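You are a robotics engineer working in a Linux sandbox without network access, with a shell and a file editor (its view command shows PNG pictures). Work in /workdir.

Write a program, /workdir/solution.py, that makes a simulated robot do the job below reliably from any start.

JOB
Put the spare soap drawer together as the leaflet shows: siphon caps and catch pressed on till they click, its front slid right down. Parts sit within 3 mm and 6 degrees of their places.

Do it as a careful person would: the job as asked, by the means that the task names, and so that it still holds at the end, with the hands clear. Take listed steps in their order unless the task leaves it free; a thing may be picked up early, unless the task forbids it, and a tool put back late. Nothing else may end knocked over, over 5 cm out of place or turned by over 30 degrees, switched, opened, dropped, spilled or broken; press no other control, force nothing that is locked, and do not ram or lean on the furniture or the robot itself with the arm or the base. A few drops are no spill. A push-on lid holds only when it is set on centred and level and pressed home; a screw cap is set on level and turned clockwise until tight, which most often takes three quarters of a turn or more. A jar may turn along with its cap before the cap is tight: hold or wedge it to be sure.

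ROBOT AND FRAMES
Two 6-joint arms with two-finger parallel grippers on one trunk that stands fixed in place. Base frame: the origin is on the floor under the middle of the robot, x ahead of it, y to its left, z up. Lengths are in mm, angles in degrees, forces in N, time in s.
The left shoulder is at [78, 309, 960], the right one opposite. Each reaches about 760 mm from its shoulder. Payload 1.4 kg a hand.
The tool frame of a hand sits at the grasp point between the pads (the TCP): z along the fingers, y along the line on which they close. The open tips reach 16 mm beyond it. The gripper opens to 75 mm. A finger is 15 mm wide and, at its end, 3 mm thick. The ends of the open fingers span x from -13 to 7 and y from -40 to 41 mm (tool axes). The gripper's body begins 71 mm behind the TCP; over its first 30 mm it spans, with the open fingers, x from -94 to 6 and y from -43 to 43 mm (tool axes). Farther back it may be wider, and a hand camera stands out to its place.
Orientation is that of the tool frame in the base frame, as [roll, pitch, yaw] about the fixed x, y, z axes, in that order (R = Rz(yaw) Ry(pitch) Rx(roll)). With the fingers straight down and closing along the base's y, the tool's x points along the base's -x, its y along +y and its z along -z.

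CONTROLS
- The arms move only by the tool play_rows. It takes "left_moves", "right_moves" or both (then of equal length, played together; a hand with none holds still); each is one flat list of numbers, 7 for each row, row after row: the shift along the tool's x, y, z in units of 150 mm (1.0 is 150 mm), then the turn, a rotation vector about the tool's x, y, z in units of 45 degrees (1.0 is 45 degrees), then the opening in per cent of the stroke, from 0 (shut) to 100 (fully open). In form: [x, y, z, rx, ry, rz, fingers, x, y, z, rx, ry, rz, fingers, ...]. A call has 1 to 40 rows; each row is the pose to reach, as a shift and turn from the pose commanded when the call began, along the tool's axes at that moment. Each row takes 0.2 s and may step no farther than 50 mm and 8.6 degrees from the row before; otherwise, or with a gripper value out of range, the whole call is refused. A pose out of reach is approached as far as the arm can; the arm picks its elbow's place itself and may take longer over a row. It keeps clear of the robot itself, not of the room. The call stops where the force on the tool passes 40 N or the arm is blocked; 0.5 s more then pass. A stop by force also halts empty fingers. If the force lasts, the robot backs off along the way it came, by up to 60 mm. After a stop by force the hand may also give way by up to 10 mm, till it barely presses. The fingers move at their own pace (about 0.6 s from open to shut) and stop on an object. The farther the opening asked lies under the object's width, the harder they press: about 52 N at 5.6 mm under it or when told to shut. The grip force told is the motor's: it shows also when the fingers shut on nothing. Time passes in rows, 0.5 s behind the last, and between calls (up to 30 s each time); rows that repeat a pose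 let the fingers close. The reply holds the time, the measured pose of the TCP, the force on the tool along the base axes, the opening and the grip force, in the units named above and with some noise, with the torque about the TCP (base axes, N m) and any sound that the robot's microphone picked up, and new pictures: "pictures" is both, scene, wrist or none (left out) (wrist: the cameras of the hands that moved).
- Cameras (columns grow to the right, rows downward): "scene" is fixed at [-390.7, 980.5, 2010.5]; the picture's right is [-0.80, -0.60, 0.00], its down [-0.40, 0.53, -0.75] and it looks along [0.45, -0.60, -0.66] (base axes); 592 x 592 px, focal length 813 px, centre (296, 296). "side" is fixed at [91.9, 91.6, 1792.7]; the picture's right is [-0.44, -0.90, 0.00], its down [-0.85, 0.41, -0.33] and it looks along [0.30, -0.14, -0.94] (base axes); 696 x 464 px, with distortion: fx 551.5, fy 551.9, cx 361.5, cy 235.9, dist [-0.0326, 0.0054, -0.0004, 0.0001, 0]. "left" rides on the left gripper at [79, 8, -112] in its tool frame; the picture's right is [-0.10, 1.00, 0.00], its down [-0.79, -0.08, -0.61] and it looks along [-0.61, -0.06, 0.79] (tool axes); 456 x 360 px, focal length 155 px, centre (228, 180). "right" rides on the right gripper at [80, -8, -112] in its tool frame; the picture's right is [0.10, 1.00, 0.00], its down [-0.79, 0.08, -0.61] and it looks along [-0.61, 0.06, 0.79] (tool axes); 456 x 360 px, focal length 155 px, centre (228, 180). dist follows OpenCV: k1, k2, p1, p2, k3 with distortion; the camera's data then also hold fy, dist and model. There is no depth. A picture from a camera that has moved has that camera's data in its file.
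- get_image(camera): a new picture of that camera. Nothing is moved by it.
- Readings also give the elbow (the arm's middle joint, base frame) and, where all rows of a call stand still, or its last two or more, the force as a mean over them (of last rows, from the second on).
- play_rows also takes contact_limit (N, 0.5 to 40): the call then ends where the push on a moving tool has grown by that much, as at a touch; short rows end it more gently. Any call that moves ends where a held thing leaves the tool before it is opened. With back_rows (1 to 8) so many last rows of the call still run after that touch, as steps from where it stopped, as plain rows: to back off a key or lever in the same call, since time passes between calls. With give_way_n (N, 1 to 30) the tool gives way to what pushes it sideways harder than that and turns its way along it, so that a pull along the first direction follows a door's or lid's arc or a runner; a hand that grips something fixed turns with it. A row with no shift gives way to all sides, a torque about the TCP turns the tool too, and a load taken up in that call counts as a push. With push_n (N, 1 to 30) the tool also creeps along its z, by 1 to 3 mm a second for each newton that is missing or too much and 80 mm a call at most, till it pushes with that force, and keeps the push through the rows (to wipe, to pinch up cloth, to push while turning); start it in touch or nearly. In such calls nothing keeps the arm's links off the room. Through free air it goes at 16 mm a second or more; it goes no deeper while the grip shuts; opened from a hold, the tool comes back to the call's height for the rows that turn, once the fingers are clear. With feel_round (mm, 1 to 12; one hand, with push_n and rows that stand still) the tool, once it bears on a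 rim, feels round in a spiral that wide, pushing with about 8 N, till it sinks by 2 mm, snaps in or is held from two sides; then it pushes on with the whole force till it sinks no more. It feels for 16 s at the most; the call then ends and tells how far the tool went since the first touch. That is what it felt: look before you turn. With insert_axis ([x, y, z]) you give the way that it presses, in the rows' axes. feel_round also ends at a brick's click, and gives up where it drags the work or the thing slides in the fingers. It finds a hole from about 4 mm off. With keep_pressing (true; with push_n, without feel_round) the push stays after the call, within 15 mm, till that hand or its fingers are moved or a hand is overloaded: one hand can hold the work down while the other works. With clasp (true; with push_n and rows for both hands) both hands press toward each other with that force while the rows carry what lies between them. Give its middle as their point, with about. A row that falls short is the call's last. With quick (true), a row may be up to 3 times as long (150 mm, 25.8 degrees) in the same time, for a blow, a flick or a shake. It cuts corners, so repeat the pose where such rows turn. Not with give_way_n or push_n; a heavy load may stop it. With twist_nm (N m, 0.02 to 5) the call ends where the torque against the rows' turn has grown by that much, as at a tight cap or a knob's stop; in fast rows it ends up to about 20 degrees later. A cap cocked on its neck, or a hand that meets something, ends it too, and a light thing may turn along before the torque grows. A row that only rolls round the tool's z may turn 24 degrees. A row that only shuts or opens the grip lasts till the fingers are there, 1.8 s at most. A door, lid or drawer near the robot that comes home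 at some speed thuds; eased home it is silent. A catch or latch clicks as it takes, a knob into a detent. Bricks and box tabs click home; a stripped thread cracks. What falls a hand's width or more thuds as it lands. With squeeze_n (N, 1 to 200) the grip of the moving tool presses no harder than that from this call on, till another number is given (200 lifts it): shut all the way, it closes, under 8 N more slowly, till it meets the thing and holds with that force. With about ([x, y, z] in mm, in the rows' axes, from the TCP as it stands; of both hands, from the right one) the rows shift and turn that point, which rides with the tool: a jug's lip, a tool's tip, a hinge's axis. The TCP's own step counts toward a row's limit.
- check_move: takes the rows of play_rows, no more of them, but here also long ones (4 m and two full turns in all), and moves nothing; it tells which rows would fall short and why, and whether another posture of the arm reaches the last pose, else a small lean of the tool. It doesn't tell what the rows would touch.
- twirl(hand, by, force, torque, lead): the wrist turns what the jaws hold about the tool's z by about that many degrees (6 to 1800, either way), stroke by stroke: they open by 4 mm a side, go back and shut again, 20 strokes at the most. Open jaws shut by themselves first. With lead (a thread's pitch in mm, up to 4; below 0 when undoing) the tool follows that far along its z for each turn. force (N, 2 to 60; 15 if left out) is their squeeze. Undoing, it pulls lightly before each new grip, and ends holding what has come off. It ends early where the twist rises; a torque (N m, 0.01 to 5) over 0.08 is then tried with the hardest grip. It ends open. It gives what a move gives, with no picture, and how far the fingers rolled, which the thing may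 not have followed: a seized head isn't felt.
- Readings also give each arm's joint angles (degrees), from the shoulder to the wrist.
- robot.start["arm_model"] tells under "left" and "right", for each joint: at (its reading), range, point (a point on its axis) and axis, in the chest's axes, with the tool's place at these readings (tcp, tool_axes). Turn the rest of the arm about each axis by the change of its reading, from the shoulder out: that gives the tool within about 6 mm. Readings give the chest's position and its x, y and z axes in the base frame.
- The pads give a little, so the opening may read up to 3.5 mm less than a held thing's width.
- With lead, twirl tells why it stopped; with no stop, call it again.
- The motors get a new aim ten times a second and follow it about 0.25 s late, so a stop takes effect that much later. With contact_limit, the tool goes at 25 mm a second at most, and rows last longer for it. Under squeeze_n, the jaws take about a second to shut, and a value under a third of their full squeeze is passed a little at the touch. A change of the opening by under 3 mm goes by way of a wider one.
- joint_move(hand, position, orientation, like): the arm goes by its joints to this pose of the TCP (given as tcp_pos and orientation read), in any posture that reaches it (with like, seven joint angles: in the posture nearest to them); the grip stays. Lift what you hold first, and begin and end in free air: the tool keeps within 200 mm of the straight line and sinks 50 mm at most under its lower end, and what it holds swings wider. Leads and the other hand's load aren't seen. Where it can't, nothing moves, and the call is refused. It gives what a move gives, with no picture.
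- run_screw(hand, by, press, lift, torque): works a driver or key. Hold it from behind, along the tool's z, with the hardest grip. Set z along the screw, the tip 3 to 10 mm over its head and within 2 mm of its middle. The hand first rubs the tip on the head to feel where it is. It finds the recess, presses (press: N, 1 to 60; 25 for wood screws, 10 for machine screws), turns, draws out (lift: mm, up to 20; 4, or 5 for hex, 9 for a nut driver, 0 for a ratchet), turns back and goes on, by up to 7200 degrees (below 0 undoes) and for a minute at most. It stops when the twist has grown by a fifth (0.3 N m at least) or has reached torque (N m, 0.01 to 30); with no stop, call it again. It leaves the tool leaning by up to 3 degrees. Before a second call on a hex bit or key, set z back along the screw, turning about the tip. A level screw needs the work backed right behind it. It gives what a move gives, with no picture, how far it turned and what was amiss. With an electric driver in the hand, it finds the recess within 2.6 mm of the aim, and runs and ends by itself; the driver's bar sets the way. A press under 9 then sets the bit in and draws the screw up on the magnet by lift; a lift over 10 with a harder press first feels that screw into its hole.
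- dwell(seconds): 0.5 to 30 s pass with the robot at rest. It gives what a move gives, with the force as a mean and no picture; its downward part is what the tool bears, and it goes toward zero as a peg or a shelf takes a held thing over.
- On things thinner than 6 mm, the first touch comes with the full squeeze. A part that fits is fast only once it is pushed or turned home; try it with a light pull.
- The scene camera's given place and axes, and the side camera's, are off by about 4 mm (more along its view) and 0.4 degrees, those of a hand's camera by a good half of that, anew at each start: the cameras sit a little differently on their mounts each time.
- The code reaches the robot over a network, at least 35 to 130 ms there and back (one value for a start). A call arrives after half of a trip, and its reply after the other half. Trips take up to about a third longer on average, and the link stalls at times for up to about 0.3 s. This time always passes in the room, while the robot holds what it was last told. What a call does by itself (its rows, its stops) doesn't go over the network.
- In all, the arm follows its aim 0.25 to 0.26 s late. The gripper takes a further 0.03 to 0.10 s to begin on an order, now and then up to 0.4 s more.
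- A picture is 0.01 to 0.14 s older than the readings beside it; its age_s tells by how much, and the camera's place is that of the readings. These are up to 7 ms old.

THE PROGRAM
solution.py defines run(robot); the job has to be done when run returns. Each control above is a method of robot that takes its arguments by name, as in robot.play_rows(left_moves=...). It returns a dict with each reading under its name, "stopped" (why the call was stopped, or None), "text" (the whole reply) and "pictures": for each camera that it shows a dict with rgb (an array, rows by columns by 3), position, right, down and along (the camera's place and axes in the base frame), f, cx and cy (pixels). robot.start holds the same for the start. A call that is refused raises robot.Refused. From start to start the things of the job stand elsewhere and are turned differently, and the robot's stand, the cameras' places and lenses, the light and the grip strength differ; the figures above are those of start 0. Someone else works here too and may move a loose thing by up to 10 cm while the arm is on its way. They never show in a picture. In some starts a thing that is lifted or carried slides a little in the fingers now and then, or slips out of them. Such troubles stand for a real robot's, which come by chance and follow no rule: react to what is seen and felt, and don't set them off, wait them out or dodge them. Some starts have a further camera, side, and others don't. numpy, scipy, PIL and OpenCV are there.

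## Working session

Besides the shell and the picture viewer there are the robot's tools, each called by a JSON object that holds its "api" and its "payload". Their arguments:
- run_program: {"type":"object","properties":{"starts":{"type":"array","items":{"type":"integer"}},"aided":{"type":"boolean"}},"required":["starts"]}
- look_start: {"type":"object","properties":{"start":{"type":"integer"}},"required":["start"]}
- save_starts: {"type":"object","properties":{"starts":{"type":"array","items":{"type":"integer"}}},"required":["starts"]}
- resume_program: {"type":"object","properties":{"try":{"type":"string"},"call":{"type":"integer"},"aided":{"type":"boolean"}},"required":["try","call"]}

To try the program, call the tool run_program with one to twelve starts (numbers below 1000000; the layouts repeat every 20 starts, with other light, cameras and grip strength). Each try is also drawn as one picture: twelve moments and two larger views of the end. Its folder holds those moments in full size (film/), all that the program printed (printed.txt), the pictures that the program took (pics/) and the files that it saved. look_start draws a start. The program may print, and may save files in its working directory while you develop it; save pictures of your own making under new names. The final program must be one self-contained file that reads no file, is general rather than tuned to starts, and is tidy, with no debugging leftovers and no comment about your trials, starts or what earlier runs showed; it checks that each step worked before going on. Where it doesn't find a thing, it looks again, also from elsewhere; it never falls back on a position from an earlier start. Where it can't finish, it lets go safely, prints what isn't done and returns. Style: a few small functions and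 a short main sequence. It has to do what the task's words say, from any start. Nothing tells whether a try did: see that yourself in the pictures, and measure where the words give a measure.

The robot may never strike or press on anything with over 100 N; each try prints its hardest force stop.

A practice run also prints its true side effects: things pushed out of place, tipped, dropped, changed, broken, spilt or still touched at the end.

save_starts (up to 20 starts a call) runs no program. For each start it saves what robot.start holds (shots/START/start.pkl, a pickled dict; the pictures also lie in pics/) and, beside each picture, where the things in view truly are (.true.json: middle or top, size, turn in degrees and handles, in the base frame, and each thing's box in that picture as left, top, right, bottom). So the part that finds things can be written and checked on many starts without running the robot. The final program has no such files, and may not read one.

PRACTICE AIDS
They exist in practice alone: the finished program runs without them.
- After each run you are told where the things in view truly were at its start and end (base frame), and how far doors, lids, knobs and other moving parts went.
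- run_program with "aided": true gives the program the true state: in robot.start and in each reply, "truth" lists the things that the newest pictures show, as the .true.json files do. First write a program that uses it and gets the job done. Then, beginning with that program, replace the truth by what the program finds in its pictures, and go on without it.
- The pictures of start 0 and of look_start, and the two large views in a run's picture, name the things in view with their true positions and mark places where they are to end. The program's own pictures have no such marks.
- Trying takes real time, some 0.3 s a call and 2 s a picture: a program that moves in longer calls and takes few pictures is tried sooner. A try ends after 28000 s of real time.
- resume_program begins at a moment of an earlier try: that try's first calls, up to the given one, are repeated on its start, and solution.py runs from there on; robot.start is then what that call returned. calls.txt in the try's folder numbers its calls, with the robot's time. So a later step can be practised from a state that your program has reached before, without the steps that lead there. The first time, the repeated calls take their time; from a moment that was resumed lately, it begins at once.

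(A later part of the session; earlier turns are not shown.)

{"api": "run_program", "payload": {"starts": [6102,6104,6108,6110,6112,6114,6116,6107], "aided": true}}

```text
start 6102: the program ran to its end; ended at 1319 s after 885 calls; force stops 0; side effects: none; picture: runs/036_start6102/film.png
truly, at the start (base frame, mm): softener cover middle [262.0, 68.0, 741.0], turned 81.0 degrees; liquid flap middle [435.0, 120.0, 767.0], turned -90.0 degrees; lint comb middle [435.0, 195.0, 767.0], turned -90.0 degrees; drawer front middle [383.0, -377.0, 769.0], turned 98.0 degrees; blue siphon cap middle [455.0, -280.0, 764.0], turned -90.0 degrees; green siphon cap middle [390.0, -280.0, 764.0], turned -90.0 degrees; release catch middle [317.0, -280.0, 739.0], turned 144.0 degrees; spare soap drawer middle [385.0, -72.0, 762.0], turned -90.0 degrees; dark work board middle [385.0, -80.0, 734.0], turned -90.0 degrees; drawer leaflet middle [658.0, -27.0, 853.0], turned -88.0 degrees
truly, at the end (base frame, mm): softener cover middle [261.0, 68.0, 741.0], turned 82.0 degrees; liquid flap middle [436.0, 120.0, 767.0], turned -90.0 degrees; lint comb middle [436.0, 195.0, 767.0], turned -90.0 degrees; drawer front middle [384.0, -376.0, 769.0], turned 98.0 degrees; blue siphon cap middle [455.0, -280.0, 764.0], turned -90.0 degrees; green siphon cap middle [390.0, -280.0, 764.0], turned -90.0 degrees; release catch middle [427.0, 35.0, 794.0], turned -90.0 degrees; spare soap drawer middle [388.0, -68.0, 762.0], turned -91.0 degrees; dark work board middle [385.0, -80.0, 734.0], turned -90.0 degrees

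start 6104: the program ran to its end; ended at 1154 s after 697 calls; force stops 0; side effects: none; picture: runs/036_start6104/film.png
truly, at the start (base frame, mm): softener cover middle [335.0, 277.0, 740.0], turned -64.0 degrees; liquid flap middle [385.0, 120.0, 767.0], turned -90.0 degrees; lint comb middle [385.0, 195.0, 767.0], turned -90.0 degrees; drawer front middle [335.0, -364.0, 769.0], turned -90.0 degrees; blue siphon cap middle [405.0, -280.0, 764.0], turned -90.0 degrees; green siphon cap middle [340.0, -280.0, 764.0], turned -90.0 degrees; release catch middle [295.0, -274.0, 739.0], turned 143.0 degrees; spare soap drawer middle [335.0, -72.0, 762.0], turned -90.0 degrees; dark work board middle [335.0, -80.0, 734.0], turned -90.0 degrees; drawer leaflet middle [613.0, -57.0, 853.0], turned -80.0 degrees
truly, at the end (base frame, mm): softener cover middle [335.0, 278.0, 740.0], turned -64.0 degrees; liquid flap middle [385.0, 120.0, 767.0], turned -90.0 degrees; lint comb middle [385.0, 195.0, 767.0], turned -90.0 degrees; drawer front middle [335.0, -364.0, 769.0], turned -90.0 degrees; blue siphon cap middle [405.0, -280.0, 764.0], turned -90.0 degrees; green siphon cap middle [349.0, -305.0, 764.0], turned -95.0 degrees; release catch middle [352.0, 37.0, 745.0], turned 75.0 degrees; dark work board middle [335.0, -80.0, 734.0], turned -90.0 degrees; spare soap drawer middle [330.0, -35.0, 762.0], turned -87.0 degrees
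Stopped: the catch could not be put in place. Not fitted: green cap, blue cap, cover, comb, flap, catch, front

start 6108: the program ran to its end; ended at 1226 s after 768 calls; force stops 0; side effects: none; picture: runs/036_start6108/film.png
truly, at the start (base frame, mm): softener cover middle [236.0, 14.0, 734.0], turned 90.0 degrees; liquid flap middle [435.0, 170.0, 767.0], turned -90.0 degrees; lint comb middle [435.0, 245.0, 767.0], turned -90.0 degrees; drawer front middle [385.0, -314.0, 769.0], turned -90.0 degrees; blue siphon cap middle [455.0, -230.0, 764.0], turned -90.0 degrees; green siphon cap middle [390.0, -230.0, 764.0], turned -90.0 degrees; release catch middle [315.0, -237.0, 739.0], turned -90.0 degrees; spare soap drawer middle [385.0, -22.0, 762.0], turned -90.0 degrees; dark work board middle [385.0, -30.0, 734.0], turned -90.0 degrees; drawer leaflet middle [662.0, -91.0, 853.0], turned -103.0 degrees
truly, at the end (base frame, mm): softener cover middle [236.0, 14.0, 734.0], turned 90.0 degrees; liquid flap middle [435.0, 170.0, 767.0], turned -90.0 degrees; lint comb middle [435.0, 245.0, 767.0], turned -90.0 degrees; drawer front middle [384.0, -314.0, 769.0], turned -90.0 degrees; blue siphon cap middle [455.0, -230.0, 764.0], turned -90.0 degrees; green siphon cap middle [390.0, -230.0, 764.0], turned -90.0 degrees; release catch middle [402.0, 46.0, 745.0], turned 96.0 degrees
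Stopped: the catch was not found. Not fitted: green cap, blue cap, cover, comb, flap, catch, front

start 6110: the program ran to its end; ended at 294 s after 198 calls; force stops 0; side effects: none; picture: runs/036_start6110/film.png
truly, at the start (base frame, mm): softener cover middle [432.0, 218.0, 740.0], turned -22.0 degrees; liquid flap middle [485.0, 70.0, 767.0], turned -90.0 degrees; lint comb middle [485.0, 145.0, 767.0], turned -90.0 degrees; drawer front middle [435.0, -414.0, 769.0], turned -90.0 degrees; blue siphon cap middle [505.0, -330.0, 764.0], turned -90.0 degrees; green siphon cap middle [412.0, -334.0, 764.0], turned -76.0 degrees; release catch middle [365.0, -337.0, 739.0], turned -90.0 degrees
truly, at the end (base frame, mm): softener cover middle [432.0, 218.0, 740.0], turned -22.0 degrees; liquid flap middle [485.0, 70.0, 767.0], turned -90.0 degrees; lint comb middle [485.0, 145.0, 767.0], turned -90.0 degrees; drawer front middle [435.0, -414.0, 769.0], turned -90.0 degrees; blue siphon cap middle [505.0, -330.0, 764.0], turned -90.0 degrees; green siphon cap middle [412.0, -334.0, 764.0], turned -76.0 degrees; release catch middle [472.0, -17.0, 794.0], turned -90.0 degrees; spare soap drawer middle [435.0, -121.0, 762.0], turned -90.0 degrees; dark work board middle [435.0, -130.0, 734.0], turned -90.0 degrees

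start 6112: the program ran to its end; ended at 575 s after 267 calls; force stops 0; side effects: none; picture: runs/036_start6112/film.png
truly, at the start (base frame, mm): softener cover middle [332.0, 321.0, 741.0], turned -61.0 degrees; liquid flap middle [435.0, 170.0, 767.0], turned -90.0 degrees; lint comb middle [435.0, 245.0, 767.0], turned -90.0 degrees; drawer front middle [385.0, -314.0, 769.0], turned -90.0 degrees; blue siphon cap middle [455.0, -230.0, 764.0], turned -90.0 degrees; green siphon cap middle [390.0, -230.0, 764.0], turned -90.0 degrees; release catch middle [348.0, -237.0, 739.0], turned 121.0 degrees; spare soap drawer middle [385.0, -22.0, 762.0], turned -90.0 degrees; dark work board middle [385.0, -30.0, 734.0], turned -90.0 degrees; drawer leaflet middle [656.0, -113.0, 853.0], turned -91.0 degrees
truly, at the end (base frame, mm): softener cover middle [332.0, 321.0, 741.0], turned -61.0 degrees; liquid flap middle [435.0, 170.0, 767.0], turned -90.0 degrees; lint comb middle [435.0, 245.0, 767.0], turned -90.0 degrees; drawer front middle [385.0, -314.0, 769.0], turned -90.0 degrees; blue siphon cap middle [455.0, -230.0, 764.0], turned -90.0 degrees; green siphon cap middle [390.0, -230.0, 764.0], turned -90.0 degrees; release catch middle [421.0, 57.0, 745.0], turned 75.0 degrees
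Stopped: the catch could not be put in place. Not fitted: green cap, blue cap, cover, comb, flap, catch, front

start 6114: the program ran to its end; ended at 1026 s after 616 calls; force stops 0; side effects: none; picture: runs/036_start6114/film.png
truly, at the start (base frame, mm): softener cover middle [473.0, 378.0, 740.0], turned 34.0 degrees; liquid flap middle [435.0, 220.0, 767.0], turned -90.0 degrees; lint comb middle [435.0, 295.0, 767.0], turned -90.0 degrees; drawer front middle [385.0, -264.0, 769.0], turned -90.0 degrees; blue siphon cap middle [455.0, -180.0, 764.0], turned -90.0 degrees; green siphon cap middle [390.0, -180.0, 764.0], turned -90.0 degrees; release catch middle [315.0, -187.0, 739.0], turned -90.0 degrees
truly, at the end (base frame, mm): softener cover middle [473.0, 378.0, 740.0], turned 34.0 degrees; liquid flap middle [435.0, 220.0, 767.0], turned -90.0 degrees; lint comb middle [435.0, 295.0, 767.0], turned -90.0 degrees; drawer front middle [492.0, -358.0, 759.0], turned -33.0 degrees; blue siphon cap middle [373.0, -414.0, 754.0], turned 11.0 degrees; green siphon cap middle [390.0, -180.0, 764.0], turned -90.0 degrees; release catch middle [501.0, -176.0, 734.0], turned -25.0 degrees
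Stopped: the catch could not be put in place. Not fitted: green cap, blue cap, cover, comb, flap, catch, front

start 6116: the program ran to its end; ended at 705 s after 394 calls; force stops 0; side effects: none; picture: runs/036_start6116/film.png
truly, at the start (base frame, mm): softener cover middle [230.0, 265.0, 749.0], turned -110.0 degrees; liquid flap middle [385.0, 220.0, 767.0], turned -90.0 degrees; lint comb middle [385.0, 295.0, 767.0], turned -90.0 degrees; drawer front middle [325.0, -283.0, 769.0], turned 89.0 degrees; blue siphon cap middle [405.0, -180.0, 764.0], turned -90.0 degrees; green siphon cap middle [340.0, -180.0, 764.0], turned -90.0 degrees; release catch middle [265.0, -187.0, 739.0], turned -90.0 degrees; spare soap drawer middle [335.0, 28.0, 762.0], turned -90.0 degrees; dark work board middle [335.0, 20.0, 734.0], turned -90.0 degrees; drawer leaflet middle [586.0, -56.0, 853.0], turned -95.0 degrees
truly, at the end (base frame, mm): softener cover middle [229.0, 265.0, 749.0], turned -110.0 degrees; liquid flap middle [385.0, 220.0, 767.0], turned -90.0 degrees; lint comb middle [385.0, 295.0, 767.0], turned -90.0 degrees; drawer front middle [325.0, -283.0, 769.0], turned 89.0 degrees; blue siphon cap middle [405.0, -180.0, 764.0], turned -90.0 degrees; green siphon cap middle [392.0, -207.0, 740.0], turned -114.0 degrees; release catch middle [372.0, 133.0, 794.0], turned -91.0 degrees

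start 6107: the program ran to its end; ended at 322 s after 202 calls; force stops 0; side effects: none; picture: runs/036_start6107/film.png
truly, at the start (base frame, mm): softener cover middle [468.0, 407.0, 741.0], turned 165.0 degrees; liquid flap middle [435.0, 270.0, 767.0], turned -90.0 degrees; lint comb middle [435.0, 345.0, 767.0], turned -90.0 degrees; drawer front middle [392.0, -230.0, 769.0], turned -147.0 degrees; blue siphon cap middle [455.0, -130.0, 764.0], turned -90.0 degrees; green siphon cap middle [390.0, -130.0, 764.0], turned -90.0 degrees; release catch middle [315.0, -136.0, 739.0], turned -90.0 degrees; spare soap drawer middle [385.0, 79.0, 762.0], turned -90.0 degrees; dark work board middle [385.0, 70.0, 734.0], turned -90.0 degrees
truly, at the end (base frame, mm): softener cover middle [468.0, 407.0, 741.0], turned 165.0 degrees; liquid flap middle [435.0, 270.0, 767.0], turned -90.0 degrees; lint comb middle [435.0, 345.0, 767.0], turned -90.0 degrees; drawer front middle [392.0, -230.0, 769.0], turned -147.0 degrees; blue siphon cap middle [455.0, -130.0, 764.0], turned -90.0 degrees; green siphon cap middle [389.0, -134.0, 765.0], turned -90.0 degrees; release catch middle [422.0, 183.0, 794.0], turned -90.0 degrees; spare soap drawer middle [385.0, 79.0, 762.0], turned -90.0 degrees; dark work board middle [385.0, 70.0, 734.0], turned -90.0 degrees
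```

```bash
cd /workdir/dev; python lg.py 36
```

```text
== start 6102 t 1319 cpu 129
 <2 board 0.83> F10green:0.80 F11blue :0.82 F13catch:0.97 F14front:0.91 F23cover:0.99t13
#26 catch r6: <47 ground 0.0 F6> TROUBLE62 dev drop F76catch:0.90t86
#79 catch r14 STOP: <101 ground -1.2 F4> F141catch:0.91t89
#144 catch r25 STOP: <166 ground 1.2 F4> F205catch:0.83t17
#208 catch r5: <233 ground -1.4 F4> s305:-0.0 s348:-2.7 s394:-2.5 s442:-2.4 s493:-2.2 s537:-1.8 s562:8.1 s607:-0.7 TROUBLE609 it does not go in F637catch:0.81t29
#640 catch r9 STOP: <671 ground 0.7 F4>
#707 catch r5: r724:0.35 <733 ground 1.3 F10> g752[7.2 -0.1 -0.1] r753:0.55 g771[2.9 0.0 0.0] r772:0.39 s819:-3.1 TROUBLE821 it does not go in r829:0.36 F851catch:0.77t29
#854 catch r11 STOP: <887 ground 1.5 F4>
#915 catch r6: <944 ground 3.8 F7> s990:-0.9*
== start 6104 t 1154 cpu 209
 <3 board 0.92> F11green:0.77 F12blue :0.78 F14catch:0.97 F15front:0.84?0.91 F24cover:0.95t6 F34front:0.82
#37 green r3 STOP: TROUBLE68 dev drop F81green:0.84
#84 catch r8: <104 ground 0.5 F5> TROUBLE117 dev drop F130catch:0.91t28
#133 catch r16 STOP: <154 ground 8.9 F4>
#191 catch r4: <212 ground 0.3 F4> <255 dev pop> TROUBLE260 it has not stayed in its place F274catch:0.85
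#277 catch l3: s340:-0.9 s370:-1.2 s399:-0.9 s424:6.5 s444:6.3 s478:-1.1 s513:-0.6 s536:7.3 TROUBLE538 it does not go in F567catch:0.87
#570 catch r4: <599 ground -14.6 F1> L609[0.7 0.9][4.2 7.1 -14.8]!2 g610[2.4 -0.4 -0.1] g621[2.7 -0.2 -0.2] s648:-13.8 TROUBLE650 it does not go in g654[3.0 0.1 -0.2] L673[0.5 0.9][0.0 0.0 0.0]!3 L675[0.7 0.6][0.0 0.0 0.0]!3 L677[0.8 0.5][0.0 0.0 0.0]!2 F678catch:0.52
#681 catch l8: L685[0.8 0.8][1.9 -29.5 -1.1]!5 r686:0.54 r697:0.24 <711 ground -14.9 F1> TROUBLE722 the fingers missed it L741[0.8 0.5][0.0 0.0 0.0]!2 L743[0.9 0.9][1.8 -23.8 22.3]!3 L751[0.7 0.9][-4.8 -12.6 -1.8]!2 F756catch:0.65t95 <759 no grasp> F767catch:0.46 F776catch:0.34?1.00 F785catch:0.34?1.00 F794catch:0.61?0.82
#797 catch r5 STOP: r802:0.00 TROUBLE803 it is not where it was F827catch:0.72?0.79t38 <830 no grasp> F837catch:0.72?0.93t3
== start 6107 t 322 cpu 44
 <3 board 0.84> F11green:0.78 F12blue :0.90 F14catch:0.95 F15front:0.85 F24cover:0.97t11
#27 catch l9: <51 ground 0.7 F6> TROUBLE63 dev drop F78catch:0.44?0.92 F87catch:0.93t34
#90 catch l14: <120 ground -0.9 F5> <161 dev pop> TROUBLE166 it has not stayed in its place F179catch:0.68
#182 catch l3: s238:-0.9*
== start 6108 t 1226 cpu 213
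 <3 board 0.66> L4[0.7 0.5][3.3 2.6 10.1]!5 F11green:0.73 F12blue :0.31 F13cover:0.92 F14catch:0.91 F15front:0.80 F33blue :0.74
#36 catch r7: <57 ground 2.4 F6> TROUBLE71 dev drop F85catch:0.86t87
#88 front r5 STOP: TROUBLE121 dev drop F134front:0.86?0.77
#137 catch r13 STOP: <158 ground 1.1 F7> F197catch:0.86t89
#200 catch r25 STOP: <226 ground 3.7 F5> g244[-1.7 2.2 -0.1] F278catch:0.90
#281 catch l4 STOP: <302 ground 1.5 F6>
#331 catch l4: <356 ground 1.0 F5> g380[-2.6 -0.0 0.0] <394 dev pop> TROUBLE399 it has not stayed in its place F412catch:0.69
#415 catch l4: g460[-2.1 -0.0 0.2] s484:0.9 s517:-0.2 s547:0.1 s571:7.3 s600:0.1 s638:0.6 s668:0.5 s688:7.1 TROUBLE690 it does not go in F718catch:0.85?0.83 F727catch:0.75
#730 catch r6: r735:0.45 L754[0.6 0.8][3.3 7.3 -11.6]!2 L765[0.5 0.9][4.0 5.8 -4.6]!2 s787:-11.3 TROUBLE789 it does not go in L804[0.4 0.8][-3.8 -2.9 24.0]!2 L806[0.7 0.7][-1.0 -6.3 3.4]!2
== start 6110 t 294 cpu 34
 <2 board 0.73> F10green:0.71 F11blue :0.76 F13catch:0.91 F14front:0.87 F23cover:0.98t8
#26 catch r9: <49 ground -0.4 F5> TROUBLE61 dev drop F75catch:0.82?0.75t33
#78 catch r7 STOP: <99 ground -0.2 F5>
#130 catch l6: <157 ground 1.0 F6> s204:-1.3*
== start 6112 t 575 cpu 184
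 <3 board 0.79> F11green:0.73 F12blue :0.70 F14catch:0.74 F15front:0.63 F24cover:0.96t6
#27 catch r11: <49 ground -0.6 F5> TROUBLE61 dev drop F75catch:0.89?0.71t29
#78 catch l9 STOP: <110 ground -0.9 F5> g124[-2.1 -0.2 0.1]
#145 catch l4: <171 ground 0.4 F4> <207 dev pop> TROUBLE212 it has not stayed in its place F226catch:0.70?0.85 F245catch:0.72?0.97 F254catch:0.82 <257 no grasp> F265catch:0.72?0.98 F274catch:0.85?0.95 F283catch:0.76t3 <286 no grasp> F293catch:0.83t174 <296 no grasp> F303catch:0.88t179 <306 no grasp> F314catch:0.85t173
== start 6114 t 1026 cpu 360
 <3 board 0.68> F11green:0.73 F12blue :0.81 F14catch:0.89 F15front:0.80 F24cover:0.94t6
#27 catch l7: <59 ground 0.6 F4> TROUBLE70 dev drop F85catch:0.52
#88 catch l8 STOP: r93:0.41 TROUBLE94 it is not where it was F109catch:0.61
#112 catch l12 STOP: r117:0.34 TROUBLE118 it is not where it was F133catch:0.57?1.00 F142catch:0.91t89
#145 catch r29 STOP: <167 ground -0.1 F4> F207catch:0.87t90
#210 front r5 STOP: TROUBLE245 dev drop F258front:0.84
#261 front r8 STOP:
#305 catch r11 STOP: r320:0.55 <326 ground 2.5 F6> F363catch:0.93t92
#366 catch r24 STOP: <389 ground 1.9 F6> L409[0.8 0.6][-2.2 -9.0 2.4]!3 F434catch:0.71t77
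#437 blue  r3 STOP: TROUBLE471 dev drop F484blue :0.68t87
#487 blue  r21 STOP: <516 ground 0.2 F4> L536[0.0 0.0][0.0 0.0 0.0]!6
== start 6116 t 705 cpu 191
 <3 board 0.77> L4[0.7 0.8][10.4 -4.1 7.8]!2 F11green:0.78 F12blue :0.77 F14catch:0.97 F15front:0.85 F24cover:0.96t21
#27 catch l6: r40:0.54 <52 ground 0.6 F5> TROUBLE63 dev drop (out of reach64) (out of reach67) (out of reach70) F81catch:0.67
#84 catch r4 STOP: L87[0.9 0.5][0.6 -12.9 4.6]!6 r88:0.00 TROUBLE89 it is not where it was F102catch:0.93t178
#105 green r3 STOP: TROUBLE132 dev drop F145green:0.77t89
#148 catch r12 STOP: L151[0.9 0.4][0.0 0.0 0.0]!6 <168 ground 4.8 F7> L183[0.0 0.0][0.0 0.0 0.0]!6 F206catch:0.78t177
#209 catch r22 STOP: TROUBLE223 a finger came down on something F237catch:0.86t177
#240 catch r25 STOP: L243[0.8 0.0][-5.1 -5.4 -5.9]!3 <263 ground 7.0 F9> F299catch:0.78t26
#302 catch r8 STOP: <326 ground 0.8 F4>
#353 catch r7: L356[0.5 0.8][-2.1 -8.0 -0.8]!2 <372 ground 2.9 F4> <416 dev pop>
```

```bash
cd /workdir/dev; cat t98.py; python lg.py 36 6104 3 250 345 | cut -c1-150; python lg.py 36 6102 1 200 350 | cut -c1-900
```

```text
from vw import *
# truth against belief for the held part
def tp(name,t):
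    TC={'green cap':((0,0,34.5),0),'blue cap':((0,0,34.5),0),'catch':((11.5,0,9),0),'flap':((0,0,37),90),'comb':((0,0,37),90),'cover':((0,0,14),0),'front':((0,0,39),0)}
    return np.array(t['centre']),TC[name][0]
TN={'green cap':'green siphon cap','blue cap':'blue siphon cap','cover':'softener cover','comb':'lint comb','flap':'liquid flap','catch':'release catch','front':'drawer front'}
run,s,lo,hi=map(int,sys.argv[1:5]);L=log(run,s)
def things(e):
    t=e.get('truth') or [];return {x['name']:x for x in (t if isinstance(t,list) else t.get('things',[]))}
O=None
for e in L:
    t=things(e)
    if 'liquid flap' in t: O=np.array(t['liquid flap']['centre'])-(50,200,0);O[2]=730;break
for i in range(lo,hi):
    if i<len(L) and L[i]['kind']=='refit':
        e=L[i];t=things(e).get(TN[e['part']]);B=e['poses'][0][1];T=e['pT']
        if t: c,o=tp(e['part'],t);print(i,e['part'],'belief',apply(T,o)-B[:3,3],'tilt',turn_of(T@inv(upright(T)))[:2],'yaw %.1f'%turn_of(upright(T))[2],'truth',c-O,t['tilt'],t['yaw'],'drawer',change(B,e['poses'][1][1])[[0,1,5]])
== start 6104 t 1154 cpu 209

  250 c204 [373.5 43.4 809.2] F[0 1 0] w17.2 right joints allow a turn about the tool's z of: [160.0, -70
  251 c205 [373.2 41.8 807.1] F[-1 -1 1] w17.2 right joints allow a turn about the tool's z of: [160.0, -70
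  252 c206 [372.6 42.8 807.3] F[-2 -1 -0] w17.2 right joints allow a turn about the tool's z of: [160.0, -70
  253 c207 [372.7 42.5 806.7] F[-1 -2 1] w17.2 right joints allow a turn about the tool's z of: [160.0, -70
  254 c208 [373.5 42.8 807.1] F[-1 -2 1] w17.2 right joints allow a turn about the tool's z of: [160.0, -70 <255 dev pop>
  256 c209 [373.4 43.0 807.1] F[2 0 0] w30.0 right joints allow a turn about the tool's z of: [160.0, -70
  257 c210 [374.3 46.1 825.8] F[-1 -2 -1] w30.0 right joints allow a turn about the tool's z of: [160.0, -70
  258 c211 [373.5 43.4 844.2] F[1 0 -1] w30.0 right joints allow a turn about the tool's z of: [160.0, -70 L259[0.9 1.0][-0.8 -0.4 -0.8] TROUBLE260 it
  261 c213 [374.1 42.2 844.5] F[2 2 -1] w30.0 right joints allow a turn about the tool's z of: [160.0, -70
  262 c214 [373.0 43.0 844.5] F[-1 -0 -0] w30.0 right joints allow a turn about the tool's z of: [160.0, -70
  263 c215 [375.7 47.8 869.2] F[-2 -3 -0] w30.0 right joints allow a turn about the tool's z of: [160.0, -70
  264 c216 [377.4 48.3 898.8] F[0 0 -0] w30.0 right joints allow a turn about the tool's z of: [160.0, -70
  265 c217 [424.9 -263.5 962.6] F[3 0 1] w30.0 right joints allow a turn about the tool's z of: [150.0, -90
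  266 c218 [260.6 -430.3 959.9] F[1 -0 1] w30.0 right joints allow a turn about the tool's z of: [130.0, -12
  267 c219 [260.6 -430.3 959.9] F[1 0 1] w30.0 right joints allow a turn about the tool's z of: [130.0, -12
  268 c220 [346.9 -289.2 897.6] F[-1 -2 0] w74.7 right joints allow a turn about the tool's z of: [100.0, -14 L269[0.9 1.0][0.2 -0.7 3.5]
  270 c222 [304.3 -337.5 895.1] F[-2 -0 -0] w74.7 right joints allow a turn about the tool's z of: [130.0, -12 L271[0.9 0.8][0.9 0.0 -0.9]
  272 c224 [336.2 -387.8 893.0] F[1 1 -0] w74.7 right joints allow a turn about the tool's z of: [180.0, -70 L273[0.9 0.8][-0.7 1.0 -0.4] F274catch:0.
  275 c226 [260.7 -428.7 956.7] F[0 -0 -2] w74.7 right joints allow a turn about the tool's z of: [130.0, -12
  276 c227 [260.7 -428.7 956.8] F[2 0 -0] w74.7 right joints allow a turn about the tool's z of: [130.0, -12
#277 catch l3:
  278 c228 [381.8 288.8 922.1] F[-2 0 1] w30.6 left joints allow a turn about the tool's z of: [90.0, -150.
  279 c229 [372.1 51.4 848.9] F[-2 2 0] w30.6 left joints allow a turn about the tool's z of: [70.0, -170.
  280 c230 [372.4 50.5 846.3] F[-2 2 1] w30.6 left joints allow a turn about the tool's z of: [70.0, -170. L281[0.8 0.8][0.2 3.2 -1.3] r282:0.76
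  283 c232 [376.5 46.8 831.7] F[0 1 1] w30.6 left joints allow a turn about the tool's z of: [70.0, -170.
  284 c233 [373.8 48.3 825.6] F[1 -2 1] w30.6 left joints allow a turn about the tool's z of: [70.0, -170.
  286 c234 [371.8 49.0 819.3] F[-1 1 0] w30.6 left joints allow a turn about the tool's z of: [70.0, -170.
  287 c235 [373.4 46.9 815.0] F[-0 0 1] w30.6 left joints allow a turn about the tool's z of: [70.0, -170.
  288 c236 [372.0 48.9 809.8] F[-1 1 1] w30.6 left joints allow a turn about the tool's z of: [70.0, -170.
  289 c237 [372.5 48.0 808.1] F[-1 -0 -0] w30.6 left joints allow a turn about the tool's z of: [70.0, -170. L290[1.0 1.0][0.0 0.0 0.0] r291:0.78
  293 c239 [373.2 47.4 806.8] F[-0 0 0] w30.6 left joints allow a turn about the tool's z of: [70.0, -170.
  294 c240 [373.7 46.3 805.3] F[0 -0 1] w30.6 left joints allow a turn about the tool's z of: [70.0, -170.
  295 c241 [373.4 46.8 803.9] F[1 -1 1] w30.6 left joints allow a turn about the tool's z of: [70.0, -170.
  296 c242 [372.0 48.4 801.5] F[1 -0 0] w30.6 left joints allow a turn about the tool's z of: [70.0, -170.
  297 c243 [371.8 48.2 801.5] F[0 0 0] w30.6 left joints allow a turn about the tool's z of: [70.0, -170.
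  298 c244 [371.5 48.3 801.7] F[-1 2 1] w30.6 left joints allow a turn about the tool's z of: [70.0, -170.
  299 c245 [372.5 47.5 803.2] F[-2 1 -0] w30.6 left joints allow a turn about the tool's z of: [70.0, -170.
  301 c246 [372.9 47.2 803.5] F[-1 3 0] w17.1 left joints allow a turn about the tool's z of: [70.0, -170. w17.1
  303 c247 [370.6 50.0 826.0] F[1 0 -2] w17.1 left joints allow a turn about the tool's z of: [70.0, -170.
  304 c248 [371.2 50.6 832.8] F[1 -1 -1] w17.1 left joints allow a turn about the tool's z of: [70.0, -170. L305[0.8 0.8][-1.0 -1.4 -0.5] g306[-0.3 0.
  308 c250 [372.8 47.4 832.3] F[2 -3 -1] w17.1 left joints allow a turn about the tool's z of: [70.0, -170.
  309 c251 [372.7 48.6 829.1] F[0 -0 0] w17.1 left joints allow a turn about the tool's z of: [70.0, -170.
  310 c252 [372.5 48.2 825.9] F[-4 2 0] w17.1 left joints allow a turn about the tool's z of: [70.0, -170.
  311 c253 [373.2 48.7 823.8] F[-1 0 2] w17.1 left joints allow a turn about the tool's z of: [70.0, -170.
  312 c254 [373.2 48.8 821.1] F[0 -0 1] w17.1 left joints allow a turn about the tool's z of: [70.0, -170.
  313 c255 [371.8 49.5 818.0] F[-0 -1 1] w17.1 left joints allow a turn about the tool's z of: [70.0, -170. L315[0.8 0.8][-0.4 -0.4 0.8] g316[-0.4 0.3
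  318 c257 [371.6 50.0 816.2] F[-2 1 0] w17.1 left joints allow a turn about the tool's z of: [70.0, -170.
  319 c258 [372.5 49.4 816.6] F[1 -0 -1] w17.1 left joints allow a turn about the tool's z of: [70.0, -170.
  321 c259 [373.4 48.3 814.9] F[-0 -0 0] w17.1 left joints allow a turn about the tool's z of: [70.0, -170.
  322 c260 [372.3 49.9 811.2] F[-2 1 0] w17.1 left joints allow a turn about the tool's z of: [70.0, -170.
  323 c261 [373.5 48.3 810.1] F[-0 -1 1] w17.1 left joints allow a turn about the tool's z of: [70.0, -170.
  324 c262 [373.5 48.4 807.8] F[-0 0 0] w17.1 left joints allow a turn about the tool's z of: [70.0, -170.
  325 c263 [373.1 48.5 804.7] F[0 0 2] w17.1 left joints allow a turn about the tool's z of: [70.0, -170.
  326 c264 [372.8 48.7 802.3] F[-2 2 1] w17.1 left joints allow a turn about the tool's z of: [70.0, -170.
  327 c265 [372.8 48.5 802.2] F[-0 0 4] w17.1 left joints allow a turn about the tool's z of: [70.0, -170.
  328 c266 [372.8 48.6 802.0] F[-1 0 4] w17.1 left joints allow a turn about the tool's z of: [70.0, -170.
  329 c267 [372.8 48.6 801.8] F[-2 2 5] w17.1 left joints allow a turn about the tool's z of: [70.0, -170.
  330 c268 [373.0 48.7 801.8] F[0 -1 6] w17.1 left joints allow a turn about the tool's z of: [70.0, -170.
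  331 c269 [373.2 48.6 801.6] F[-0 -0 8] w17.1 left joints allow a turn about the tool's z of: [70.0, -170.
  332 c270 [373.2 48.6 801.4] F[-1 0 10] w17.1 left joints allow a turn about the tool's z of: [70.0, -170.
  333 c271 [373.3 48.6 801.2] F[-0 -2 11] w17.1 left joints allow a turn about the tool's z of: [70.0, -170.
  334 c272 [373.2 48.7 801.1] F[0 -2 13] w17.1 left joints allow a turn about the tool's z of: [70.0, -170.
  335 c273 [373.2 48.6 800.6] F[-2 -0 14] w17.1 left joints allow a turn about the tool's z of: [70.0, -170.
  336 c274 [373.2 48.6 800.3] F[-2 0 14] w17.1 left joints allow a turn about the tool's z of: [70.0, -170.
  337 c275 [373.2 48.5 800.3] F[-2 -0 15] w17.1 left joints allow a turn about the tool's z of: [70.0, -170.
  338 c276 [372.9 48.7 800.2] F[-2 -2 16] w17.1 left joints allow a turn about the tool's z of: [70.0, -170.
  339 c277 [373.3 48.0 802.8] F[0 -0 1] w17.1 left joints allow a turn about the tool's z of: [70.0, -170. s340:-0.9
  341 c278 [371.6 49.5 813.3] F[3 -2 -1] w17.1 left joints allow a turn about the tool's z of: [70.0, -170.
  342 c279 [373.3 48.4 818.1] F[2 -1 -2] w17.1 left joints allow a turn about the tool's z of: [70.0, -170.
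  343 c280 [373.7 48.1 818.8] F[1 -1 -1] w17.1 left joints allow a turn about the tool's z of: [70.0, -170.
  344 c281 [372.7 48.9 819.3] F[2 -1 0] w17.1 left joints allow a turn about the tool's z of: [70.0, -170.
== start 6102 t 1319 cpu 129
 L200[0.9 0.9][-0.8 -1.5 1.6] L202[1.0 0.8][1.1 0.3 -1.3] L204[1.0 0.9][-1.7 0.1 -0.5] F205catch:0.83t17
#208 catch r5: L211[0.8 0.0][-0.6 0.5 -1.2] r212:0.84 L221[1.0 1.0][0.0 0.0 0.0] r222:0.72 <233 ground -1.4 F4> w17.0 L247[0.9 1.0][1.4 -3.0 -2.8] g248[0.5 0.1 -0.1][0.5 0.1 -0.1][0.56] r249:0.56 L260[0.9 0.9][0.1 -0.2 0.1] g261[1.5 0.2 -0.0][1.5 0.2 -0.0][0.60] r262:0.60 s305:-0.0 L310[0.9 0.9][-0.1 -0.3 0.0] g311[1.5 0.2 0.0][1.5 0.2 0.0][0.68] r312:0.68 s348:-2.7
```

```bash
cd /workdir/dev; python t98.py 36 6104 190 480; echo; python t98.py 36 6102 205 1000; echo; python t98.py 36 6108 330 600; echo;  python t98.py 36 6107 90 300; python vw.py 36 5 80 4 6104:282,291,317,349 6102:212,222,262,312
```

```text
195 catch belief [  53.97 -388.89   -1.17] tilt [0.03 0.04] yaw 73.0 truth [  54. -388.   -1.] 0 72.0 drawer [ 0.41  0.03 -0.06]
205 catch belief [  52.91 -388.94   -0.72] tilt [0.02 0.03] yaw 73.6 truth [  54. -388.   -1.] 0 72.0 drawer [ 0.41  0.03 -0.06]
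228 catch belief [ 43.5  106.14 104.48] tilt [-1.19 -1.45] yaw -93.2 truth [ 43. 106. 105.] 2 -93.0 drawer [0.39 0.17 0.02]
240 catch belief [ 37.22 112.08  77.51] tilt [ 0.07 -0.01] yaw -89.6 truth [ 37. 112.  78.] 1 -90.0 drawer [0.55 0.12 0.08]
282 catch belief [ 37.57 112.03  64.56] tilt [ 0.13 -0.04] yaw -90.0 truth [ 37. 113.  65.] 0 -90.0 drawer [ 0.55 -0.21  0.07]
291 catch belief [ 37.16 111.28  64.36] tilt [ 0.19 -0.05] yaw -90.1 truth [ 37. 113.  65.] 0 -90.0 drawer [ 0.55 -0.21  0.07]
307 catch belief [ 35.06 113.5   92.59] tilt [1.26 0.92] yaw -90.6 truth [ 34. 115.  94.] 1 -90.0 drawer [0.51 0.14 0.12]
317 catch belief [ 36.29 112.48  79.46] tilt [0.07 0.05] yaw -89.9 truth [ 36. 114.  81.] 0 -89.0 drawer [0.59 0.19 0.07]
348 catch belief [ 36.81 112.    79.88] tilt [-0.02 -0.2 ] yaw -89.8 truth [ 36. 114.  81.] 1 -90.0 drawer [ 0.55  0.33 -0.05]
377 catch belief [ 37.91 111.34  79.34] tilt [-0.03 -0.13] yaw -90.1 truth [ 38. 113.  81.] 1 -90.0 drawer [ 0.61  0.6  -0.09]
407 catch belief [ 36.96 113.59  79.64] tilt [-0.12 -0.16] yaw -90.2 truth [ 37. 115.  81.] 1 -90.0 drawer [ 0.81  0.65 -0.14]
431 catch belief [ 39.94 114.14  78.59] tilt [ 0.36 -0.18] yaw -90.1 truth [ 40. 116.  80.] 0 -90.0 drawer [ 0.97  0.73 -0.12]
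454 catch belief [ 37.4  113.97  78.28] tilt [ 0.11 -0.13] yaw -90.1 truth [ 38. 116.  80.] 1 -90.0 drawer [ 0.89  0.62 -0.14]

212 catch belief [  79.2  -445.86   -1.6 ] tilt [-11.9  -12.42] yaw 129.2 truth [  79. -447.   -3.] 30 129.0 drawer [0.34 0.1  0.  ]
222 catch belief [  78.15 -445.54   -0.93] tilt [-12.66 -13.06] yaw 129.5 truth [  79. -447.   -3.] 30 129.0 drawer [0.34 0.1  0.  ]
249 catch belief [ 41.2  109.37 104.3 ] tilt [ 0.21 -0.78] yaw -89.4 truth [ 40. 108. 105.] 12 -90.0 drawer [0.58 0.1  0.11]
262 catch belief [ 36.96 111.58  76.54] tilt [-0.23  0.08] yaw -90.5 truth [ 36. 112.  77.] 11 -90.0 drawer [0.79 0.08 0.07]
312 catch belief [ 37.69 111.57  78.35] tilt [-0.21 -0.15] yaw -89.7 truth [ 37. 112.  79.] 11 -90.0 drawer [ 1.51  0.79 -0.04]
360 catch belief [ 38.89 114.57  79.05] tilt [ 0.12 -0.05] yaw -89.8 truth [ 38. 115.  80.] 11 -90.0 drawer [ 2.05  1.33 -0.11]
405 catch belief [ 39.4  113.66  79.89] tilt [ 0.08 -0.02] yaw -90.2 truth [ 39. 114.  81.] 11 -90.0 drawer [ 2.61  1.65 -0.25]
452 catch belief [ 37.76 113.39  77.78] tilt [-0.26  0.1 ] yaw -90.2 truth [ 38. 113.  79.] 10 -90.0 drawer [ 2.73  2.25 -0.32]
503 catch belief [ 41.44 115.09  81.08] tilt [ 0.46 -0.09] yaw -89.6 truth [ 41. 116.  82.] 10 -90.0 drawer [ 2.98  2.4  -0.28]
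545 catch belief [ 40.3  116.38  78.79] tilt [-0.33  0.01] yaw -91.4 truth [ 40. 116.  80.] 9 -91.0 drawer [ 3.36  3.09 -0.43]
572 catch belief [ 40.73 113.57  80.05] tilt [-0.01  0.01] yaw -90.3 truth [ 40. 115.  81.] 10 -90.0 drawer [ 3.4   2.84 -0.45]
617 catch belief [  83.05 -441.     31.51] tilt [-10.17 -13.79] yaw 133.1 truth [  85. -441.   34.] 27 131.0 drawer [ 3.4   2.84 -0.45]
644 catch belief [  79.94 -444.62   -5.33] tilt [-26.11 -11.42] yaw 128.3 truth [  78. -443.   -3.] 30 133.0 drawer [ 3.55  3.09 -0.63]
653 catch belief [  79.03 -445.84   -4.05] tilt [-26.01 -11.69] yaw 128.3 truth [  78. -443.   -3.] 30 133.0 drawer [ 3.55  3.09 -0.63]
694 catch belief [ -73.3  -361.59   25.33] tilt [ 0.47 -1.94] yaw 128.5 truth [ -74. -361.   26.] 3 129.0 drawer [ 3.55  3.09 -0.63]
711 catch belief [ -82.52 -359.16   -1.27] tilt [ 0.02 -0.04] yaw 132.2 truth [ -84. -358.   -1.] 0 134.0 drawer [ 3.55  3.09 -0.63]
724 catch belief [ -83.4  -359.49   -1.29] tilt [ 0.02 -0.05] yaw 133.5 truth [ -88. -354.   -3.] 30 141.0 drawer [ 3.55  3.09 -0.63]
753 catch belief [ 45.42 109.24 106.04] tilt [ 0.6  -1.02] yaw -83.2 truth [ 45. 107. 107.] 30 -81.0 drawer [ 3.7   2.81 -0.46]
772 catch belief [ 41.65 119.35  78.72] tilt [-0.11 -0.03] yaw -92.2 truth [ 40. 112.  79.] 29 -88.0 drawer [ 3.78  3.09 -0.53]
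829 catch belief [ -68.84 -360.27   26.03] tilt [ 1.3  -2.39] yaw 131.1 truth [ -73. -354.   25.] 30 135.0 drawer [ 3.78  3.09 -0.53]
858 catch belief [ -85.57 -356.71   -2.64] tilt [-16.54 -23.01] yaw 139.1 truth [ -86. -357.   -3.] 29 140.0 drawer [ 3.67  3.16 -0.69]
873 catch belief [ -84.24 -357.35   -2.98] tilt [-16.55 -23.07] yaw 139.9 truth [ -86. -357.   -3.] 29 140.0 drawer [ 3.67  3.16 -0.69]
903 catch belief [ -52.15 -399.03   26.17] tilt [ 1.26 -1.86] yaw -174.4 truth [ -54. -398.   24.] 4 -176.0 drawer [ 4.04  3.57 -0.71]
919 catch belief [ -56.42 -393.66   -2.25] tilt [0.13 0.16] yaw -159.5 truth [ -60. -393.   -1.] 0 -159.0 drawer [ 4.1   3.73 -0.8 ]
931 catch belief [ -57.74 -393.75   -2.09] tilt [0.17 0.11] yaw -159.6 truth [ -60. -393.   -1.] 0 -159.0 drawer [ 4.1   3.73 -0.8 ]
964 catch belief [ 39.63 123.72 106.9 ] tilt [1.58 1.3 ] yaw -90.1 truth [ 39. 124. 108.] 2 -90.0 drawer [ 3.95  2.54 -0.63]
976 catch belief [ 41.74 114.4   77.79] tilt [-0.53  0.09] yaw -91.0 truth [ 42. 115.  79.] 1 -90.0 drawer [ 4.1   2.03 -0.64]

335 catch belief [ 30.29 376.36  -0.62] tilt [-0.01 -0.01] yaw -74.8 truth [ 30. 376.  -1.] 0 -75.0 drawer [ 0.89 -0.05 -0.07]
345 catch belief [ 30.2  377.54  -0.65] tilt [-0.06 -0.  ] yaw -74.4 truth [ 30. 376.  -1.] 0 -75.0 drawer [ 0.89 -0.05 -0.07]
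370 catch belief [ 36.25 111.72 105.15] tilt [-0.08 -0.31] yaw -90.5 truth [ 35. 110. 105.] 1 -90.0 drawer [0.69 0.14 0.03]
381 catch belief [ 36.6  109.45  79.49] tilt [0.28 0.27] yaw -90.2 truth [ 36. 110.  78.] 1 -90.0 drawer [0.67 0.2  0.08]
420 catch belief [ 37.29 113.    64.51] tilt [-0.16  0.02] yaw -89.9 truth [ 37. 113.  65.] 0 -90.0 drawer [0.42 0.26 0.02]
430 catch belief [ 36.49 113.38  64.33] tilt [-0.17  0.  ] yaw -89.9 truth [ 37. 113.  65.] 0 -90.0 drawer [0.42 0.26 0.02]
448 catch belief [ 33.82 113.73  92.33] tilt [0.66 0.85] yaw -90.9 truth [ 33. 115.  94.] 1 -89.0 drawer [0.31 0.33 0.09]
461 catch belief [ 35.94 111.56  78.49] tilt [0.05 0.05] yaw -89.2 truth [ 35. 113.  79.] 0 -89.0 drawer [0.3  0.21 0.13]
490 catch belief [ 36.14 112.58  77.44] tilt [ 0.03 -0.01] yaw -89.8 truth [ 36. 114.  78.] 0 -89.0 drawer [0.17 0.35 0.05]
523 catch belief [ 37.66 111.82  78.3 ] tilt [ 0.3  -0.17] yaw -90.2 truth [ 38. 113.  79.] 0 -89.0 drawer [ 0.33  0.37 -0.06]
554 catch belief [ 36.38 113.39  78.8 ] tilt [0.28 0.17] yaw -89.6 truth [ 36. 115.  79.] 1 -88.0 drawer [ 0.69  0.55 -0.12]
577 catch belief [ 39.85 114.99  79.19] tilt [0.03 0.07] yaw -90.1 truth [ 40. 115.  80.] 0 -89.0 drawer [ 0.81  0.55 -0.19]

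95 catch belief [ -70.46 -195.27    9.25] tilt [ 2.23 37.25] yaw -51.0 truth [ -70. -195.    8.] 39 -63.0 drawer [ 0.23  0.03 -0.  ]
105 catch belief [ -73.6  -196.33    9.83] tilt [ 2.29 37.46] yaw -51.0 truth [ -70. -195.    8.] 39 -63.0 drawer [ 0.23  0.03 -0.  ]
132 catch belief [ 40.03 111.4  105.14] tilt [ 0.19 -0.42] yaw -86.4 truth [ 40. 113. 105.] 2 -89.0 drawer [0.16 0.07 0.06]
146 catch belief [ 38.57 114.16  77.13] tilt [-0.06 -0.22] yaw -90.7 truth [ 38. 115.  77.] 2 -92.0 drawer [0.41 0.68 0.07]
186 catch belief [ 36.18 113.61  64.61] tilt [-0.21 -0.04] yaw -89.8 truth [ 36. 113.  65.] 0 -91.0 drawer [0.33 0.8  0.09]
196 catch belief [ 35.83 113.04  65.08] tilt [-0.22 -0.04] yaw -89.8 truth [ 36. 113.  65.] 0 -91.0 drawer [0.33 0.8  0.09]
214 catch belief [ 34.41 112.9   96.12] tilt [0.2  0.77] yaw -89.9 truth [ 34. 114.  96.] 1 -90.0 drawer [0.33 0.34 0.12]
225 catch belief [ 37.21 111.7   78.15] tilt [-0.18 -0.22] yaw -90.2 truth [ 37. 113.  78.] 0 -90.0 drawer [0.37 0.26 0.1 ]Traceback (most recent call last):
  File "/workdir/dev/vw.py", line 26, in <module>
    for i in ii.split(','): ims.append(crop(L,int(i.rstrip('r')),k,size,i.endswith('r')))
                                       ~~~~^^^^^^^^^^^^^^^^^^^^^^^^^^^^^^^^^^^^^^^^^^^^^
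  File "/workdir/dev/vw.py", line 17, in crop
    v=mkview(L,i);e=L[i];b=v.named.get(e.get('part') or v.a['held'])
  File "/workdir/dev/vw.py", line 8, in mkview
    a=L[j];sc=[];v=View(dict(rgb=e['rgb'],f=e['f'],cx=e['centre'][0],cy=e['centre'][1]),e['cam'],sc);v.named={}
                                 ~^^^^^^^
KeyError: 'rgb'
```

View /workdir/v/a.png

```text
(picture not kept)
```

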